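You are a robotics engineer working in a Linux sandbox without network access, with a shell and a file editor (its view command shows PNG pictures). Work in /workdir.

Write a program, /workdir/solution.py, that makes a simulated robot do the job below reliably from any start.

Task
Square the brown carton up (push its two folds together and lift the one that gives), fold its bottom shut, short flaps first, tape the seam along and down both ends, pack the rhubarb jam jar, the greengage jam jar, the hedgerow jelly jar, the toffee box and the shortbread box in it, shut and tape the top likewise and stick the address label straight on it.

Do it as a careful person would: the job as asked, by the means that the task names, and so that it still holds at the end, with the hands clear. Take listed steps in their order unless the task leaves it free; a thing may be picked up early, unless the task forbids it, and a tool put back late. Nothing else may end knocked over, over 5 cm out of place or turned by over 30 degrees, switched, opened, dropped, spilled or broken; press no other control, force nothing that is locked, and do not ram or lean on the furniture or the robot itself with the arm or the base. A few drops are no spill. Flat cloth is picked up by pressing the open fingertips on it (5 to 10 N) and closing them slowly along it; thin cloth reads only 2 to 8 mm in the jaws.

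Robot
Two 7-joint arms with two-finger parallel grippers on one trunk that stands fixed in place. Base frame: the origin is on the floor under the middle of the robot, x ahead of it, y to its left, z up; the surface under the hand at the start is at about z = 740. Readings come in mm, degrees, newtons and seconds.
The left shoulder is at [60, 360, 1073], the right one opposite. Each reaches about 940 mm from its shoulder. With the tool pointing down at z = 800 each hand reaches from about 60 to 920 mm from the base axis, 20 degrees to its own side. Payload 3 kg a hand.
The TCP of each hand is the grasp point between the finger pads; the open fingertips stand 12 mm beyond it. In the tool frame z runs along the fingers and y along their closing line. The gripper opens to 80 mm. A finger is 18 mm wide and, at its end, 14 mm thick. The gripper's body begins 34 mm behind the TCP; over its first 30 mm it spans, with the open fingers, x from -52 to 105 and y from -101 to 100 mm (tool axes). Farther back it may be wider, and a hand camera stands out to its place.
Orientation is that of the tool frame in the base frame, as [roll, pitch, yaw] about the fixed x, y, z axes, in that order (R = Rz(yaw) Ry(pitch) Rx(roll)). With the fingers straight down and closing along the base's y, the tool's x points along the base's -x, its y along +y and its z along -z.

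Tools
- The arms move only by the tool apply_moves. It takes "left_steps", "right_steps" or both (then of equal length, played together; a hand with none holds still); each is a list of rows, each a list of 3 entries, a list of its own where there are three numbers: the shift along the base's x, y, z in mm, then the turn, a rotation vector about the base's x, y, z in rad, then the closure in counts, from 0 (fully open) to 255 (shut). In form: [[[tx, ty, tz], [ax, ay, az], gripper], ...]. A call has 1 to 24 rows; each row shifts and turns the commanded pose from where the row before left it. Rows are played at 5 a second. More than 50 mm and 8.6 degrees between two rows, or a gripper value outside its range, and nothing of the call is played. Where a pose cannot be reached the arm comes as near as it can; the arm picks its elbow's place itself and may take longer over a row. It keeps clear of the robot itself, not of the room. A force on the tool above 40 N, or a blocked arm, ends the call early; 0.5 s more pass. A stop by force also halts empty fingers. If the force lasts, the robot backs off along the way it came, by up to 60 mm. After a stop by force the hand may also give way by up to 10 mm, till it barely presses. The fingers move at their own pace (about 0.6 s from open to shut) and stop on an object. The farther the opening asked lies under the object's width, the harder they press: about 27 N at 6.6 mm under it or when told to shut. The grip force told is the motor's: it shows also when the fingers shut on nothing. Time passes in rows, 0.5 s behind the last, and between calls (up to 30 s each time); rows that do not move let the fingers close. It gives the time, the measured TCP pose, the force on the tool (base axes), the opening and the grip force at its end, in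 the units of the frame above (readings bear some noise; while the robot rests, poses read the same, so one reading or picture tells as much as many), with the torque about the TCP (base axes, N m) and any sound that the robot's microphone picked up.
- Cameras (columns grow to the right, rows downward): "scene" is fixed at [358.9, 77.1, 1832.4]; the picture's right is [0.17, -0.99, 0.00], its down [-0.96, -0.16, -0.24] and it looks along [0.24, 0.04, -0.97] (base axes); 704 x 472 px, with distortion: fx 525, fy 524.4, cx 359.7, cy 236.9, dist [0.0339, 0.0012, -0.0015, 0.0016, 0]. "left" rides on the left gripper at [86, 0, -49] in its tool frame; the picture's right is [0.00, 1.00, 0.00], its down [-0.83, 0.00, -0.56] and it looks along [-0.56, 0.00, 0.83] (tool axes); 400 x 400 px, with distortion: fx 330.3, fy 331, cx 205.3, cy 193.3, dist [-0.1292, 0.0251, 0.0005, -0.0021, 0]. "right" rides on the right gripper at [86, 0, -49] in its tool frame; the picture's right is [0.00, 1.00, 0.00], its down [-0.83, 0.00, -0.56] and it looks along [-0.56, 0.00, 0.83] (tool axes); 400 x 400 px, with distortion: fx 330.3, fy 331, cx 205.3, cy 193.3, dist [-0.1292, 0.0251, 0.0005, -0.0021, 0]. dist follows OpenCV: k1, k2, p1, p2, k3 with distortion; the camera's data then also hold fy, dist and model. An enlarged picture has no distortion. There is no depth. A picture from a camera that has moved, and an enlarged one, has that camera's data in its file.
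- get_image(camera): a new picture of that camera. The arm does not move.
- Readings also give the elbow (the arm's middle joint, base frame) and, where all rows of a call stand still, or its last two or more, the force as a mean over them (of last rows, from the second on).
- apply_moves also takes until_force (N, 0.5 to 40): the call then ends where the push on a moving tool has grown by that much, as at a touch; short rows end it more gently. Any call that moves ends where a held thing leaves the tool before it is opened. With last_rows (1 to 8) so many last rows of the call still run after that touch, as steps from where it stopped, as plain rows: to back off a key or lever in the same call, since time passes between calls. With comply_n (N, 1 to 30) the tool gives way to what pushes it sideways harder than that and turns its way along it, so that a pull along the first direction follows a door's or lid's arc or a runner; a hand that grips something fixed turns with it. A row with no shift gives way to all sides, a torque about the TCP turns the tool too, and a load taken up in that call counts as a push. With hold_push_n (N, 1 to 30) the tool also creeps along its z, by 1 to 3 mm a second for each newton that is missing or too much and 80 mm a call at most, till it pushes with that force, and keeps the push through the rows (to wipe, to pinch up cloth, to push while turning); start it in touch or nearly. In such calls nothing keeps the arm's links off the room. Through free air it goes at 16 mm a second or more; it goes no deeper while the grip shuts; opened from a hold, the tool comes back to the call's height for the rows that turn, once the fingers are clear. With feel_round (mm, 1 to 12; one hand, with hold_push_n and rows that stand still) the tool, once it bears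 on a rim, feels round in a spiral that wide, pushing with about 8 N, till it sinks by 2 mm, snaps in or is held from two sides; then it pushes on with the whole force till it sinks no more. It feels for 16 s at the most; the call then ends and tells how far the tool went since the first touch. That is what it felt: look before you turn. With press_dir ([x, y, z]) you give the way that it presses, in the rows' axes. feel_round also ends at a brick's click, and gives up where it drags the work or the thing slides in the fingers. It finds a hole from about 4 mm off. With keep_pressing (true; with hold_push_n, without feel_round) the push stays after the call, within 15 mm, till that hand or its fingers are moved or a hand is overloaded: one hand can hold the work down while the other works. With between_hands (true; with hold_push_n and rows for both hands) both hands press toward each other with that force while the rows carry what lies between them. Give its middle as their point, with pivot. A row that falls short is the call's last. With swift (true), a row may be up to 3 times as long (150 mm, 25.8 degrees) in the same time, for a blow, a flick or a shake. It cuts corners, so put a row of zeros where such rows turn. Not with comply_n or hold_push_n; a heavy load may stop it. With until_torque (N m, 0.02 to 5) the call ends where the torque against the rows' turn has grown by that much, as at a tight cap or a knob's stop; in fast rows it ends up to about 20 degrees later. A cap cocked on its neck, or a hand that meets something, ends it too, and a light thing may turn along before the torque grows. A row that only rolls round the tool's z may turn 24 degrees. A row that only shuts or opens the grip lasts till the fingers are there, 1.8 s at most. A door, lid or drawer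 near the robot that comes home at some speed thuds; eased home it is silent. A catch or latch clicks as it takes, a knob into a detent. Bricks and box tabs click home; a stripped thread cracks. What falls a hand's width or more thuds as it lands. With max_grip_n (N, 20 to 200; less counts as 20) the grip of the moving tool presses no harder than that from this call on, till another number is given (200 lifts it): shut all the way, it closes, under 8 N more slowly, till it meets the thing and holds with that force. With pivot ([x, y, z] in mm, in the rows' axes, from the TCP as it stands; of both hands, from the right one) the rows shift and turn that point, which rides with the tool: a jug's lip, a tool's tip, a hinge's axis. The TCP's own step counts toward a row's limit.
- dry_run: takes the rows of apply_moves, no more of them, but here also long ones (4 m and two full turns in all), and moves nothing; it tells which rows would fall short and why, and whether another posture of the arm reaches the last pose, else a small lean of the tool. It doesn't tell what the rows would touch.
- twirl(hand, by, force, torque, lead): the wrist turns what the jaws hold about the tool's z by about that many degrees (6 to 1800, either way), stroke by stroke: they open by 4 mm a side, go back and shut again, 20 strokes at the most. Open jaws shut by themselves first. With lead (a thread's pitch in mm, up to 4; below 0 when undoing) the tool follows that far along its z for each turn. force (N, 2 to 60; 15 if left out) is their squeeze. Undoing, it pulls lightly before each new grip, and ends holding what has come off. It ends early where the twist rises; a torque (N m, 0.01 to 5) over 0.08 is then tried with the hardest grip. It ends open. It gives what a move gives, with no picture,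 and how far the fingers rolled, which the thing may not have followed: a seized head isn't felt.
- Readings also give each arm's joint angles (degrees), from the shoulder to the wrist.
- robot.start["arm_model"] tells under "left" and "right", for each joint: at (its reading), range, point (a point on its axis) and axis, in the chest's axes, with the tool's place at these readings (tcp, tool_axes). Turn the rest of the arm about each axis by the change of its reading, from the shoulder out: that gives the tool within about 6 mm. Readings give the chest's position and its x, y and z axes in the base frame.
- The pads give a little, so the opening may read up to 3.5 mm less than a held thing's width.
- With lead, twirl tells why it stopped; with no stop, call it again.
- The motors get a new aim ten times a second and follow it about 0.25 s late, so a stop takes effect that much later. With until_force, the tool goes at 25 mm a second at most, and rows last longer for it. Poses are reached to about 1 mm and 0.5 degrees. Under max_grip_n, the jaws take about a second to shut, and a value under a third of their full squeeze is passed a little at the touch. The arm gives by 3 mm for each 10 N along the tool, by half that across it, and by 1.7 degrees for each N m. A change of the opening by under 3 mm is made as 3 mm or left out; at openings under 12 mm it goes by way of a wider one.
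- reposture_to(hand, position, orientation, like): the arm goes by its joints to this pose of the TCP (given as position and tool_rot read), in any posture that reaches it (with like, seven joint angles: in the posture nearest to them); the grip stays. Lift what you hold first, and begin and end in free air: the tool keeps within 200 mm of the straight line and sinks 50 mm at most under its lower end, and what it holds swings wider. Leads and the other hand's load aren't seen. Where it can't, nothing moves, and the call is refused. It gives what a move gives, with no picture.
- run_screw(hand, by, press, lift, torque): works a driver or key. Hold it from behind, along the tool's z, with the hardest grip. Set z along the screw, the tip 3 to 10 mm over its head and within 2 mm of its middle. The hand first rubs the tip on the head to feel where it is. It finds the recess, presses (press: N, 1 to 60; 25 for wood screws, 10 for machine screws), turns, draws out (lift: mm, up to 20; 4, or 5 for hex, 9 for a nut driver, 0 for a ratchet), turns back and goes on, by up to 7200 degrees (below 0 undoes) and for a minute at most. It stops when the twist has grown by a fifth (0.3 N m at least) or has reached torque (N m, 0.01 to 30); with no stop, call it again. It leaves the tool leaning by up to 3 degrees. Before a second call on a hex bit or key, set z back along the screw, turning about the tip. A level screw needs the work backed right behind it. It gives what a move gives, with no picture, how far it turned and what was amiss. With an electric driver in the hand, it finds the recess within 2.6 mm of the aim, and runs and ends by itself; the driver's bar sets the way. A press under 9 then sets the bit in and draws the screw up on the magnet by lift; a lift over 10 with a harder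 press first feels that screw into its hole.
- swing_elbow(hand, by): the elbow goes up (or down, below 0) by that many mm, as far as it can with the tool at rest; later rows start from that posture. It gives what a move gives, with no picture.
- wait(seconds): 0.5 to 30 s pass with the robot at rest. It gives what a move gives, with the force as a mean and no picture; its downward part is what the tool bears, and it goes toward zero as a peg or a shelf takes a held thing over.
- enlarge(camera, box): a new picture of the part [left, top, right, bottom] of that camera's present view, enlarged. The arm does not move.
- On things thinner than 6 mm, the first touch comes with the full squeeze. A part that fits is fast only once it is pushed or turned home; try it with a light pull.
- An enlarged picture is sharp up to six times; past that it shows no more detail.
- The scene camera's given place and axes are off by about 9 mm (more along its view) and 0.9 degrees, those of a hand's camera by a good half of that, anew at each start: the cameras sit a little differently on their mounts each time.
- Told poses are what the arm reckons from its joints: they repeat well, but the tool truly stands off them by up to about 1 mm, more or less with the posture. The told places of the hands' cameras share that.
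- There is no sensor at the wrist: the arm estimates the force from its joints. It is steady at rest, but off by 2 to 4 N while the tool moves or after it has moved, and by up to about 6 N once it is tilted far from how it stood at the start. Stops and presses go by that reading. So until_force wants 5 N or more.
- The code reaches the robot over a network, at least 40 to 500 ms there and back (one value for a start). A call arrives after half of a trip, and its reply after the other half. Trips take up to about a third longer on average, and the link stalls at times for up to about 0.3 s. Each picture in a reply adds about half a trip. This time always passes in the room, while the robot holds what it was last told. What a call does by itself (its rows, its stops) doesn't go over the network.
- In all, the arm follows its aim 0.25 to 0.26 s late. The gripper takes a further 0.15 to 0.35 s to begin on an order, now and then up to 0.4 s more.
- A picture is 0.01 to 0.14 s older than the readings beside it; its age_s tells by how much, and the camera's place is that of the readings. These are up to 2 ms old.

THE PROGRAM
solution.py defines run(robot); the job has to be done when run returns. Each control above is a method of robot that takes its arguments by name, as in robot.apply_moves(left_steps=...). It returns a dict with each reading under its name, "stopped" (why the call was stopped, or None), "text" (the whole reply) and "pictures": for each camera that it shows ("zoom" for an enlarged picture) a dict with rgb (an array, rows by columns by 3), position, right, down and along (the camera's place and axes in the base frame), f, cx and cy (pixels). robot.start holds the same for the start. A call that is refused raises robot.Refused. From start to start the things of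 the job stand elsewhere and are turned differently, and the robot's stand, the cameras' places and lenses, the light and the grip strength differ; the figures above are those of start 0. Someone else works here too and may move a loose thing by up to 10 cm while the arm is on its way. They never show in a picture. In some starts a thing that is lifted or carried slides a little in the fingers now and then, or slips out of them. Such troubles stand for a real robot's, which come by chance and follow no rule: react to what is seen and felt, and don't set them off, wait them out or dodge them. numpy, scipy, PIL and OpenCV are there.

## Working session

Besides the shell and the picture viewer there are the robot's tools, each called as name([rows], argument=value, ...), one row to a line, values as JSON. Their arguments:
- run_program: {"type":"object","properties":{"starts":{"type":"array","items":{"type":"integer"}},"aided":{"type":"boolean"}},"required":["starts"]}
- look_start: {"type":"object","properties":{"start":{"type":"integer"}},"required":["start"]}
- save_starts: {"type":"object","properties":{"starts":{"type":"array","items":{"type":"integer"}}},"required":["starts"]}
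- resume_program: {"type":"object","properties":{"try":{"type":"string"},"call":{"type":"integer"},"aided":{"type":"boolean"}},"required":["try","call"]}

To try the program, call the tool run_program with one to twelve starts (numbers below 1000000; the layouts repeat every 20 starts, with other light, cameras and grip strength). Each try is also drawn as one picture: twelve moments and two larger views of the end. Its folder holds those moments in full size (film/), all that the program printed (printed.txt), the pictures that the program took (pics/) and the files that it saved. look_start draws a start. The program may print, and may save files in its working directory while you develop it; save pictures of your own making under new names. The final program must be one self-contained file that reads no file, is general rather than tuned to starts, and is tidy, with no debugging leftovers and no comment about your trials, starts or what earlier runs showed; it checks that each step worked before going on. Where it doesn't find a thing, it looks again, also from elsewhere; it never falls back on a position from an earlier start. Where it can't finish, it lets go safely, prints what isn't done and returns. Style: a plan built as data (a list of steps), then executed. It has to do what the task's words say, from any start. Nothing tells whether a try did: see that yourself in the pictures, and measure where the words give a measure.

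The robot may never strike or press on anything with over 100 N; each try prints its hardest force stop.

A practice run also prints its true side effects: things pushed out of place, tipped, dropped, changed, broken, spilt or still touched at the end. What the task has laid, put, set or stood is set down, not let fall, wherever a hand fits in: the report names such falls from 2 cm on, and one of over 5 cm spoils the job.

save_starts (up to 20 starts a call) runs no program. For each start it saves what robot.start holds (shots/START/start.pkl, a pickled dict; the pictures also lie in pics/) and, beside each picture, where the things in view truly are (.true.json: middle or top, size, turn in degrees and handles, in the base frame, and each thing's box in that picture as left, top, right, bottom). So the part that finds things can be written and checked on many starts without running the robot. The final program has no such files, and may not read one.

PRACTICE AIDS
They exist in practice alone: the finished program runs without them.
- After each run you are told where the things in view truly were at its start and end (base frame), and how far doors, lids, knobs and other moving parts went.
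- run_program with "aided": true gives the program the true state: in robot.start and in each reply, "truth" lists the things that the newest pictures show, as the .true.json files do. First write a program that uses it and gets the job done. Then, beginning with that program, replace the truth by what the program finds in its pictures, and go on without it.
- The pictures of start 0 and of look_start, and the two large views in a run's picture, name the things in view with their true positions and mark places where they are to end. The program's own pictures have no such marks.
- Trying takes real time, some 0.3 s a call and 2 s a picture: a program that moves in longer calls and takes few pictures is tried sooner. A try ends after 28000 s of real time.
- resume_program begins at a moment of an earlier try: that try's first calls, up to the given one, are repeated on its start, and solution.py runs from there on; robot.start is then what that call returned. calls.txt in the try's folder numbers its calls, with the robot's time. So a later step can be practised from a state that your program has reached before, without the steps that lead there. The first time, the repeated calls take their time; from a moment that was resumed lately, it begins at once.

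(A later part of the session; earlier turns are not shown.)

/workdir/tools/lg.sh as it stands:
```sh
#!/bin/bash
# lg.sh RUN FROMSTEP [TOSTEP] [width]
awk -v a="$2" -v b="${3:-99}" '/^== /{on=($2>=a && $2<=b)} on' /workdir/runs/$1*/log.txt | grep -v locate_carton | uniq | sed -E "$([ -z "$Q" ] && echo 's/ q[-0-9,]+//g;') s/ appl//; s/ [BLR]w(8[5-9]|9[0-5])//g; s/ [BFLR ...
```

```bash
cd /workdir && Q=1 tools/lg.sh 082_start84 28 28 230 | head -70; echo; Q=1 tools/lg.sh 082_start99 11 11 230 | head -60
```

```text
== 28 tape the top @373 t=1022 
374 hold_shut:1290 |l 463,109,117 F-6,2,16 w50 q1,12,29,142,-13,27,41 (545,189,792 y1.0 t90) Bt90 Ft90 Lt90 
 fit card [547.2 107.8 -0.4 90. 90. 90. 90. ] -> [547.3 107.5 1.2 84. 94. 90.6 88.8] [82 66]
 fit card [547.2 99.8 -0.4 90. 90. 90. 90. ] -> [547.3 107.5 1.2 84.9 94.1 90.1 88.8] [83 67]
 flaps (90, 90, 90, 90) [0. 0. 0. 0.]
382 take_gun:1445 |r 545,-294,180 F0,-0,-1 w80 q6,4,2,139,-0,37,5 (545,189,792 y1.0 t90) Bt90 Ft90 Lt90 
 fit red [ 563.4 -275.6 -3.5] -> [ 572.5 -275.1 2.9] [71]
384 grip_handle:1413 |r 537,-293,75 F0,-2,3 w80 q6,18,2,141,-1,22,6 (545,189,792 y1.0 t90) Bt90 Ft90 Lt90 
385 grip_handle:1414 |r 536,-294,29 F-1,-0,-0 w80 q6,25,1,139,-2,16,7 (545,189,792 y1.0 t90) Bt90 Ft90 Lt90 
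386 grip_handle:1415 |r 545,-293,29 F-0,-1,1 w32 q6,26,1,137,-2,16,7 (545,189,792 y1.0 t90) Bt90 Ft90 Lt90 
387 grip_handle:1416 |r 546,-294,30 F-2,-0,6 w22g42 q6,26,1,137,-2,16,7 <red -28,17,1 t0> (545,189,792 y1.0 t90) Bt90 Ft90 Lt90 
388 carry_gun:1459 |r 601,-214,288 F-0,-3,-7 w25g42 q-15,20,8,121,82,92,-27 <red -5,10,50 t109> (545,189,792 y1.0 t90) Bt90 Ft90 Lt90 
389 carry_gun:1459 |r 715,111,230 F2,-2,-9 w25g42 q12,53,18,77,94,64,45 <red -4,11,50 t153> (545,189,792 y1.0 t90) Bt90 Ft90 Lt90 
 droop -34.1
!! tape the top: the gun has turned in the fingers
391 withdraw_gun:1592 |r 739,111,240 F0,-2,-9 w25g41 q13,56,17,70,92,65,49 <red -5,11,49 t153> (545,189,792 y1.0 t90) Bt90 Ft90 Lt90 
392 withdraw_gun:1597 |r 740,-123,412 F0,-2,-8 w25g42 q-6,31,11,88,86,85,59 <red -4,11,50 t153> (545,189,792 y1.0 t90) Bt90 Ft90 Lt90 
393 free_hand:1761 |r 740,-123,412 F0,-2,-9 w25g42 q-6,31,11,88,86,85,59 <red -4,11,50 t153> (545,189,792 y1.0 t90) Bt90 Ft90 Lt90 
394 free_hand:1762 repo |r 545,-293,300 F0,-1,-5 w25g42 q5,-8,3,132,1,56,5 <red -5,11,49 t63> (545,189,792 y1.0 t90) Bt90 Ft90 Lt90 
395 free_hand:1764 |r 550,-286,164 F1,1,-2 w26g42 q6,6,3,140,-2,31,6 <red -10,9,42 t55> (545,189,792 y1.0 t90) Bt88 Ft88 Lt90 ['stops so far: 1, the hardest at 40 N'] stopped in row 7 (right hand): the force on the tool passed its
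396 withdraw_gun:1597 |r 550,-286,230 F-1,0,-2 w25g42 q6,-2,3,138,-0,42,5 <red -10,11,42 t55> (545,189,792 y1.0 t90) Bt88 Ft88 Lt90 ['stops so far: 1, the hardest at 40 N'] 
397 free_hand:1761 |r 551,-286,329 F0,-1,-5 w25g42 q6,-10,3,131,0,57,4 <red -10,10,42 t55> (545,189,792 y1.0 t90) Bt88 Ft88 Lt90 ['stops so far: 1, the hardest at 40 N'] 
398 free_hand:1762 repo |r 545,-293,301 F-0,-1,-4 w25g42 q5,-8,3,132,0,55,5 <red -10,11,42 t58> (545,189,792 y1.0 t90) Bt88 Ft88 Lt90 ['stops so far: 1, the hardest at 40 N'] 
399 free_hand:1764 |r 552,-285,157 F-2,2,3 w26g42 q7,7,2,141,-6,28,10 <red -11,10,40 t53> (545,189,792 y1.0 t90) Bt86 Ft86 Lt90 ['stops so far: 2, the hardest at 44 N'] stopped in row 8 (right hand): the force on the tool passed i
400 withdraw_gun:1597 |r 551,-285,225 F0,-0,-5 w25g42 q6,-2,3,139,-3,39,8 <red -11,11,40 t53> (545,189,792 y1.0 t90) Bt86 Ft86 Lt90 ['stops so far: 2, the hardest at 44 N'] 
401 free_hand:1761 |r 551,-286,328 F1,-1,-5 w25g42 q6,-10,3,132,-2,55,6 <red -11,11,40 t53> (545,189,792 y1.0 t90) Bt86 Ft86 Lt90 ['stops so far: 2, the hardest at 44 N'] 
402 free_hand:1762 repo |r 545,-293,300 F0,-1,-3 w25g42 q6,-8,2,132,0,55,5 <red -11,11,39 t57> (545,189,792 y1.0 t90) Bt86 Ft86 Lt90 ['stops so far: 2, the hardest at 44 N'] 
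403 free_hand:1764 |r 553,-285,155 F-0,-0,-0 w25g42 q9,7,0,141,-8,26,12 <red -12,11,39 t51> (545,189,792 y1.0 t90) Bt85 Ft84 Lt90 ['stops so far: 3, the hardest at 54 N'] stopped in row 7 (right hand): the force on the tool passed
 est [547.3 107.5 1.2]
404 set_down:589 |r 552,-285,155 F-1,1,1 w25g42 q9,7,-0,142,-8,26,12 <red -11,11,38 t51> (545,189,792 y1.0 t90) Bt82 Ft82 Lt89 ['stops so far: 3, the hardest at 54 N'] stopped in row 1 (right hand): the force on the tool changed b
405 give_up:1791 |r 553,-285,155 F0,2,3 w80 q9,7,0,142,-7,26,11 (545,189,792 y1.0 t90) Bt82 Ft82 Lt89 ['stops so far: 3, the hardest at 54 N'] 
 moved red tape gun 567,-275,857 -> 448,-212,784 t90 seen 405
406 clear_hands:1718 |l 450,400,368 F-1,-2,-1 w80 q-4,-29,-1,142,-0,67,-50 |r 450,-401,369 F1,0,2 w80 q8,-29,-13,141,-7,69,-45 (545,189,792 y1.0 t90) Bt34 Ft34 Lt87 Rt87 ['stops so far: 3, the hardest at 54 N'] 
!! Not done: tape the top; put the tape gun back; check the top tape; peel the label off; lay the label on; press the label down; check the label; clear the hands

== 11 tape the bottom @253 t=563 
254 hold_shut:1290 |l 413,112,196 F-2,-2,17 w49 q43,-7,-8,149,-1,38,35 (501,192,871 y179.0 t90) ['stops so far: 4, the hardest at 40 N'] 
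 fit card [496.8 111.3 -0.5 90. 90. 90. 90. ] -> [496.4 113.9 -2.2 54. 104.3 87.8 88.9] [57 57]
 flaps (90, 90, 90, 90) [0. 0. 0. 0.]
262 take_gun:1445 |r 475,-225,178 F-0,-0,2 w80 q9,-4,9,149,1,35,23 (502,192,871 y179.0 t90) ['stops so far: 4, the hardest at 40 N'] 
 fit red [ 509. -212. -12.] -> [ 506.5 -207.9 -6.1] [74]
264 grip_handle:1413 |r 467,-220,75 F0,1,1 w80 q10,13,8,150,-6,18,29 (502,192,871 y179.0 t90) ['stops so far: 4, the hardest at 40 N'] 
265 grip_handle:1414 |r 467,-220,28 F0,0,2 w80 q12,21,5,148,-9,11,32 (502,192,871 y179.0 t90) ['stops so far: 4, the hardest at 40 N'] 
266 grip_handle:1415 |r 476,-220,29 F-1,1,1 w32 q12,22,5,147,-9,12,31 (502,192,871 y179.0 t90) ['stops so far: 4, the hardest at 40 N'] 
267 grip_handle:1416 |r 476,-221,29 F-1,1,1 w22g34 q12,22,5,147,-9,12,31 <red -34,17,-0 t0> (502,192,871 y179.0 t90) ['stops so far: 4, the hardest at 40 N'] 
268 carry_gun:1459 |r 533,-165,314 F1,-4,-3 w22g34 q-1,7,-1,136,90,91,-29 <red -34,18,-0 t90> (502,192,871 y179.0 t90) ['stops so far: 4, the hardest at 40 N'] 
269 carry_gun:1459 |r 606,-134,357 F2,-3,0 w0g23 q1,12,2,123,93,87,9 (502,192,871 y179.0 t90) Bb88 Fb88 ['heard: thud', 'stops so far: 4, the hardest at 40 N'] stopped in row 6 (right hand): the held thing left the tool; the comma
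!! tape the bottom: stopped in row 6 (right hand): the held thing left the tool
270 free_hand:1761 |r 606,-134,357 F1,-3,0 w0g24 q1,12,2,123,93,87,9 (502,192,871 y179.0 t90) Bb88 Fb88 ['stops so far: 4, the hardest at 40 N'] 
271 free_hand:1762 repo |r 476,-221,300 F-0,-1,0 w0g23 q9,-17,9,142,3,55,22 (502,192,871 y179.0 t90) Bb88 Fb88 ['stops so far: 4, the hardest at 40 N'] 
272 free_hand:1767 |r 477,-221,300 F0,-0,0 w80 q9,-17,9,141,3,55,22 (502,192,871 y179.0 t90) Bb88 Fb88 ['stops so far: 4, the hardest at 40 N'] 
273 free_hand:1768 |r 477,-221,300 F0,-0,0 w80 q9,-17,9,141,3,55,22 (502,192,871 y179.0 t90) Bb88 Fb88 ['stops so far: 4, the hardest at 40 N'] 
 est [496.4 113.9 -2.2]
== 11 tape the bottom @273 t=595 AGAIN
274 hold_shut:1290 |l 413,111,196 F-5,0,24 w50 q43,-7,-8,149,-1,37,35 (502,192,871 y179.0 t90) ['stops so far: 4, the hardest at 40 N'] 
 fit card [496.4 113.9 -2.2 90. 90. 90. 90. ] -> [496.5 113.4 -1.4 83.5 93.5 88.3 89.8] [60 59]
 flaps (90, 90, 90, 90) [0. 0. 0. 0.]
282 take_gun:1445 |r 605,-134,179 F-1,-1,1 w80 q23,18,-0,118,0,44,28 (502,191,871 y179.0 t90) ['stops so far: 4, the hardest at 40 N'] 
 fit red [731.2 -37.2 -54. ] -> [729.3 -49.6 -35.4] [32]
284 pinpoint:733 |r 544,-174,368 F-1,-1,-0 w80 q21,-1,1,113,-2,77,-8 (502,191,871 y179.0 t90) ['stops so far: 4, the hardest at 40 N'] 
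 fit red [ 801. -33.8 -162. ] -> [ 803.9 -37.2 -159.6] [65]
 moved red tape gun 572,-166,1056 -> 801,-39,770 t3 seen 268
286 take_gun:1445 |r 790,-32,236 F0,0,0 w80 q23,66,4,28,-4,85,-156 (502,191,871 y179.0 t90) ['stops so far: 4, the hardest at 40 N'] 
287 take_gun:1445 |r 790,-32,237 F0,0,0 w80 q23,66,4,28,-4,85,-156 (502,191,871 y179.0 t90) ['right hand out of reach, approached as far as the arm can: row 1 (row 1: the arm is stretched; short by 16.0 mm and 7.0 degrees)', 'stop
!! tape the bottom: a hand fell short of its aim
 est [496.5 113.4 -1.4]
== 11 tape the bottom @287 t=620 AGAIN
288 hold_shut:1290 |l 413,111,196 F-2,-0,24 w50 q43,-7,-8,149,-2,37,36 (502,191,871 y179.0 t90) ['stops so far: 4, the hardest at 40 N'] 
!! tape the bottom: a hand fell short of its aim
 est [496.5 113.4 -1.4]
== 11 tape the bottom @289 t=622 AGAIN
290 hold_shut:1290 |l 413,111,196 F-2,-0,24 w50 q43,-7,-8,149,-2,37,36 (502,191,871 y179.0 t90) ['stops so far: 4, the hardest at 40 N'] 
!! tape the bottom: a hand fell short of its aim
 est [496.5 113.4 -1.4]
== 11 tape the bottom @291 t=624 AGAIN
292 hold_shut:1290 |l 413,111,196 F-2,-0,24 w50 q43,-7,-8,149,-2,37,36 (502,191,871 y179.0 t90) ['stops so far: 4, the hardest at 40 N'] 
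!! tape the bottom: a hand fell short of its aim
 est [496.5 113.4 -1.4]
== 11 tape the bottom @293 t=626 AGAIN
294 hold_shut:1290 |l 413,111,196 F-2,-0,24 w50 q43,-7,-8,149,-2,37,36 (502,191,871 y179.0 t90) ['stops so far: 4, the hardest at 40 N'] 
!! tape the bottom: a hand fell short of its aim
 est [496.5 113.4 -1.4]
296 clear_hands:1718 |l 411,112,222 F-1,-1,0 w50 q42,-10,-7,148,-2,42,36 |r 783,-36,286 F-1,0,-1 w80 q24,61,2,30,-3,88,-156 (501,192,871 y179.0 t90) Bb66 Fb66 ['right hand out of reach, approached as far as the arm can: row 1 (row
!! Not done: tape the bottom; put the tape gun back; check the bottom tape; turn the carton upright; spread the top flaps; pack the rhubarb jam jar; check the rhubarb jam jar; pack the greengage jam jar; check the greengage jam ja
```

```bash
cd /workdir && cat tools/mock.py; ls dev tools; cat dev/exp_drop.py; for d in runs/0[6-8]*; do grep -H -E "^!!.*(gun|tape)" $d/log.txt 2>/dev/null | cut -c1-150; done
```

```text
import sys; sys.path.insert(0,'/workdir/dev')
import warnings; warnings.simplefilter('ignore')
import os,types, traceback, collections, re
sol=types.ModuleType('sol'); sys.modules['sol']=sol; exec(compile(re.sub(r'if lags\[-1\] - min\(lags\) > 2','height = 11.5\n            if gap < 0',open('/workdir/dev/sol.py').read().replace('- HANDLE) > 3','- HANDLE) > 99')),'/workdir/dev/sol.py','exec'),sol.__dict__)
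from sol import *
from kin import K, armdist
np.set_printoptions(precision=0,suppress=True,linewidth=200)
class Mock:
    class Refused(Exception): pass
    def __init__(s):
        s.P={h:[np.array([450.,SIDE[h]*400,1100]),down(),80] for h in HANDS}; s.q={h:K[h].ik(*s.P[h][:2],[0,0,0,130,0,50,0])[0] for h in HANDS}; s.start=s.read(); s.worst={}; s.n=0; s.hands=[]
    def read(s):
        r={'stopped':None,'text':'heard: rip, snap','pictures':{}}
        for h,(p,R,w) in s.P.items(): r.update({h+'_position':(p).tolist(),h+'_tool_rot':Rotation.from_matrix(R).as_euler('xyz',True),h+'_grip_width':max(w,50),h+'_ft_force':[0,0,0]})
        return r
    def apply_moves(s,**kw):
        s.n+=1; rows={h:kw[h+'_steps'] for h in HANDS if h+'_steps' in kw}; fr=[f for f in traceback.extract_stack()[:-1] if f.name not in ('call','play','move','drive','both','grip','travel','roll')][-1]; key=f'{fr.name}:{fr.lineno}'
        for i in range(len(next(iter(rows.values())))):
            for h in rows:
                d,a,g=rows[h][i]; assert np.linalg.norm(d)<=50 and np.degrees(np.linalg.norm(a))<8.6
                s.P[h]=[s.P[h][0]+d,Rotation.from_rotvec(a).as_matrix()@s.P[h][1],80-g*80/255]
                q,e=K[h].ik(*s.P[h][:2],s.q[h],it=4,null=.02); s.q[h],e=K[h].ik(*s.P[h][:2],q,it=15)
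                w=s.worst.setdefault(key,[0,(999,),None]); 
                if e>w[0]: w[0]=e; w[2]=(h,s.q[h].round())
            w[1]=min(w[1],armdist(s.q['left'],s.q['right'])[0])
        if 'v' in sys.argv and 'label' in key: print(key,s.q['right'].round(),(K['right'].fk(s.q['right'])[2][[3,5]]-TABLE).ravel())
        return s.read()
    def reposture_to(s,hand,position,orientation,like):
        s.n+=1; s.P[hand][:2]=np.array(position),Rotation.from_euler('xyz',orientation,True).as_matrix(); s.q[hand],e=K[hand].ik(*s.P[hand][:2],like)
        if e>2: print('reposture fails',hand,position)
        return s.read()
    def wait(s,**k): s.n+=1; return s.read()
sol.share=lambda *a:(.3,1); sol.require=lambda *a:None; sol.card_coverage=lambda *a:0
Arms.look=lambda s,h:None; sol.droop=lambda v:float(os.environ.get('D',0))
PLAN[:]=[p for p in PLAN if p.action is not check_tape]
sol.search=lambda v,sh,spots,yaws=None:(np.r_[spots.mean(0),0 if yaws is None else np.mean(yaws)],1)
sol.fit=lambda v,sh,g,*a,**k:(np.array(g,float),np.ones(1))
sol.pinpoint=lambda job,hand,name,shape,last,free=None:(last,None)
def go(front,gun,label,leaf,first=5):
    m=Mock(); job=Job(m); job.gun=np.array(gun,float); job.label=np.array(label,float); job.leaflet=np.array([leaf,0,0.]); job.front=front
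    src=open('/workdir/dev/sol.py').read(); a=src.index("    y = job.gun[1] + 424"); exec('if 1:\n'+src[a:src.index('\n\n',a)],{**globals(),'job':job})
    job.carton=job.squaring_spot.copy(); job.goods={g.name:np.array([400+70*i,job.squaring_spot[1]+380,0]) for i,g in enumerate(GOODS)}
    for st in PLAN[first:]: st.action(job,int(st.action is sol.lay_label),*st.arguments)
    print(job.squaring_spot,job.taping_spot,m.n,'calls')
    for k,w in m.worst.items():
        if w[0]>2 or w[1][0]<140: print('  ',k,'err %.0f'%w[0],'arms',w[1],w[2] if w[0]>2 else '')
if __name__=='__main__':
    for a in [(408,(615,-311,-1),(685,-470,0),835),(458,(688,-203,-2),(735,-370,0),900),(258,(537,-342,1),(519,-527,0),735),(308,(578,-157,5),(546,-329,0),770),(458,(619,-373,5),(685,-520,0),900)][:int(os.environ.get('N',9))]: go(*a)
dev:
__pycache__
exp1.py
exp2.py
exp_collapse.py
exp_drop.py
exp_label.py
exp_wall.py
exp_wall2.py
kin.py
lib.py
sol.py

tools:
build.py
cat.py
drooptest.py
ed.py
flapset.py
groups.py
layouts.py
lg.sh
mock.py
montage.py
movetest.py
parktest.py
rv.py
sm.sh
smoke.py
vt.py
_bring = bring
DROPS = [(30, 112, 60), (20, 22, 10)]
def bring(job, good, goal):
    if DROPS and goal.p[2] > 150:
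        x, y, yaw = DROPS.pop(0)
        pose = opened(holding(good, np.r_[world(job.carton, [x, y, 0])[:2], 0], job.carton[2] + yaw), SHUT)
        _bring(job, good, raised(pose, 190))
        job.arms.grip("left", OPEN); job.arms.grip("left", SHUT)
        raise Slipped("dropped for the test")
    _bring(job, good, goal)
_lay = lay_label
def lay_label(job, attempt): _lay(job, 1)
runs/061_start0/log.txt:!! The carton is packed, taped and labelled.
runs/061_start1/log.txt:!! tape the bottom: stopped in row 7 (right hand): the force on the tool passed its limit at 40 N (the readings are from after
runs/061_start1/log.txt:!! tape the bottom: stopped in row 7 (right hand): the force on the tool passed its limit at 40 N (the readings are from after
runs/061_start1/log.txt:!! tape the bottom: stopped in row 7 (right hand): the force on the tool passed its limit at 40 N (the readings are from after
runs/061_start1/log.txt:!! tape the bottom: stopped in row 7 (right hand): the force on the tool passed its limit at 40 N (the readings are from after
runs/061_start1/log.txt:!! tape the bottom: stopped in row 7 (right hand): the force on the tool passed its limit at 40 N (the readings are from after
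runs/061_start1/log.txt:!! tape the bottom: stopped in row 7 (right hand): the force on the tool passed its limit at 40 N (the readings are from after
runs/061_start1/log.txt:!! Not done: tape the bottom; put the tape gun back; check the bottom tape; turn the carton upright; spread the top flaps; pac
runs/061_start4/log.txt:!! check the bottom tape: the tape does not run the whole way
runs/061_start4/log.txt:!! tape the bottom: the roller does not meet the carton where it should
runs/061_start4/log.txt:!! tape the bottom: the roller does not meet the carton where it should
runs/061_start4/log.txt:!! The carton is packed, taped and labelled.
runs/061_start5/log.txt:!! Not done: stand it bottom up; fold the short bottom flaps; swing the seam into line; fold the long bottom flaps; tape the b
runs/063_start57/log.txt:!! Not done: stand it bottom up; fold the short bottom flaps; swing the seam into line; fold the long bottom flaps; tape the 
runs/063_start59/log.txt:!! tape the top: stopped in row 4 (right hand): the held thing left the tool
runs/069_start42/log.txt:!! The carton is packed, taped and labelled.
runs/069_start49/log.txt:!! Not done: calibrate the cameras; find the things; tell the goods apart; clear the work spot; slide the carton to the work 
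runs/069_start53/log.txt:!! Not done: square the carton up; stand it bottom up; fold the short bottom flaps; swing the seam into line; fold the long b
runs/069_start57/log.txt:!! The carton is packed, taped and labelled.
runs/070_start49/log.txt:!! tape the top: a hand fell short of its aim
runs/070_start49/log.txt:!! The carton is packed, taped and labelled.
runs/070_start53/log.txt:!! The carton is packed, taped and labelled.
runs/071_start41/log.txt:!! The carton is packed, taped and labelled.
runs/071_start43/log.txt:!! Not done: pack the shortbread box; fold the short top flaps; fold the long top flaps; tape the top; put the tape gun back;
runs/071_start46/log.txt:!! The carton is packed, taped and labelled.
runs/071_start47/log.txt:!! The carton is packed, taped and labelled.
runs/071_start50/log.txt:!! tape the bottom: the tape does not unroll
runs/071_start50/log.txt:!! check the bottom tape: the tape does not run the whole way
runs/071_start50/log.txt:!! check the bottom tape: the tape does not run the whole way
runs/071_start50/log.txt:!! tape the bottom: the tape does not unroll
runs/071_start50/log.txt:!! tape the bottom: the roller does not meet the carton where it should
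runs/071_start50/log.txt:!! Not done: tape the bottom; put the tape gun back; check the bottom tape; turn the carton upright; spread the top flaps; pa
runs/071_start51/log.txt:!! The carton is packed, taped and labelled.
runs/071_start52/log.txt:!! Not done: stand it bottom up; fold the short bottom flaps; swing the seam into line; fold the long bottom flaps; tape the 
runs/071_start54/log.txt:!! The carton is packed, taped and labelled.
runs/075_start43/log.txt:!! The carton is packed, taped and labelled.
runs/075_start52/log.txt:!! The carton is packed, taped and labelled.
runs/075_start55/log.txt:!! The carton is packed, taped and labelled.
runs/075_start56/log.txt:!! The carton is packed, taped and labelled.
runs/075_start58/log.txt:!! The carton is packed, taped and labelled.
runs/075_start65/log.txt:!! The carton is packed, taped and labelled.
runs/075_start68/log.txt:!! check the bottom tape: the tape does not run the whole way
runs/075_start68/log.txt:!! The carton is packed, taped and labelled.
runs/075_start79/log.txt:!! The carton is packed, taped and labelled.
runs/078_start60/log.txt:!! The carton is packed, taped and labelled.
runs/078_start62/log.txt:!! Not done: pack the rhubarb jam jar; pack the greengage jam jar; pack the hedgerow jelly jar; pack the toffee box; pack the
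runs/078_start63/log.txt:!! The carton is packed, taped and labelled.
runs/078_start64/log.txt:!! The carton is packed, taped and labelled.
runs/078_start70/log.txt:!! The carton is packed, taped and labelled.
runs/078_start73/log.txt:!! The carton is packed, taped and labelled.
runs/078_start77/log.txt:!! Not done: pack the shortbread box; fold the short top flaps; fold the long top flaps; tape the top; put the tape gun back;
runs/078_start78/log.txt:!! put the tape gun back: stopped in row 8 (right hand): the held thing left the tool
runs/079_start60/log.txt:!! Not done: pack the shortbread box; check the shortbread box; fold the short top flaps; fold the long top flaps; tape the t
runs/080_start60/log.txt:!! Not done: pack the shortbread box; check the shortbread box; fold the short top flaps; fold the long top flaps; tape the t
runs/082_start81/log.txt:!! The carton is packed, taped and labelled.
runs/082_start82/log.txt:!! The carton is packed, taped and labelled.
runs/082_start83/log.txt:!! The carton is packed, taped and labelled.
runs/082_start84/log.txt:!! tape the top: the gun has turned in the fingers
runs/082_start84/log.txt:!! Not done: tape the top; put the tape gun back; check the top tape; peel the label off; lay the label on; press the label d
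runs/082_start93/log.txt:!! tape the top: stopped in row 12 (right hand): the held thing left the tool
runs/082_start93/log.txt:!! The carton is packed, taped and labelled.
runs/082_start97/log.txt:!! The carton is packed, taped and labelled.
runs/082_start98/log.txt:!! tape the bottom: stopped in row 5 (right hand): the held thing left the tool
runs/082_start98/log.txt:!! The carton is packed, taped and labelled.
runs/082_start99/log.txt:!! tape the bottom: stopped in row 6 (right hand): the held thing left the tool
runs/082_start99/log.txt:!! tape the bottom: a hand fell short of its aim
runs/082_start99/log.txt:!! tape the bottom: a hand fell short of its aim
runs/082_start99/log.txt:!! tape the bottom: a hand fell short of its aim
runs/082_start99/log.txt:!! tape the bottom: a hand fell short of its aim
runs/082_start99/log.txt:!! tape the bottom: a hand fell short of its aim
runs/082_start99/log.txt:!! Not done: tape the bottom; put the tape gun back; check the bottom tape; turn the carton upright; spread the top flaps; pa
```

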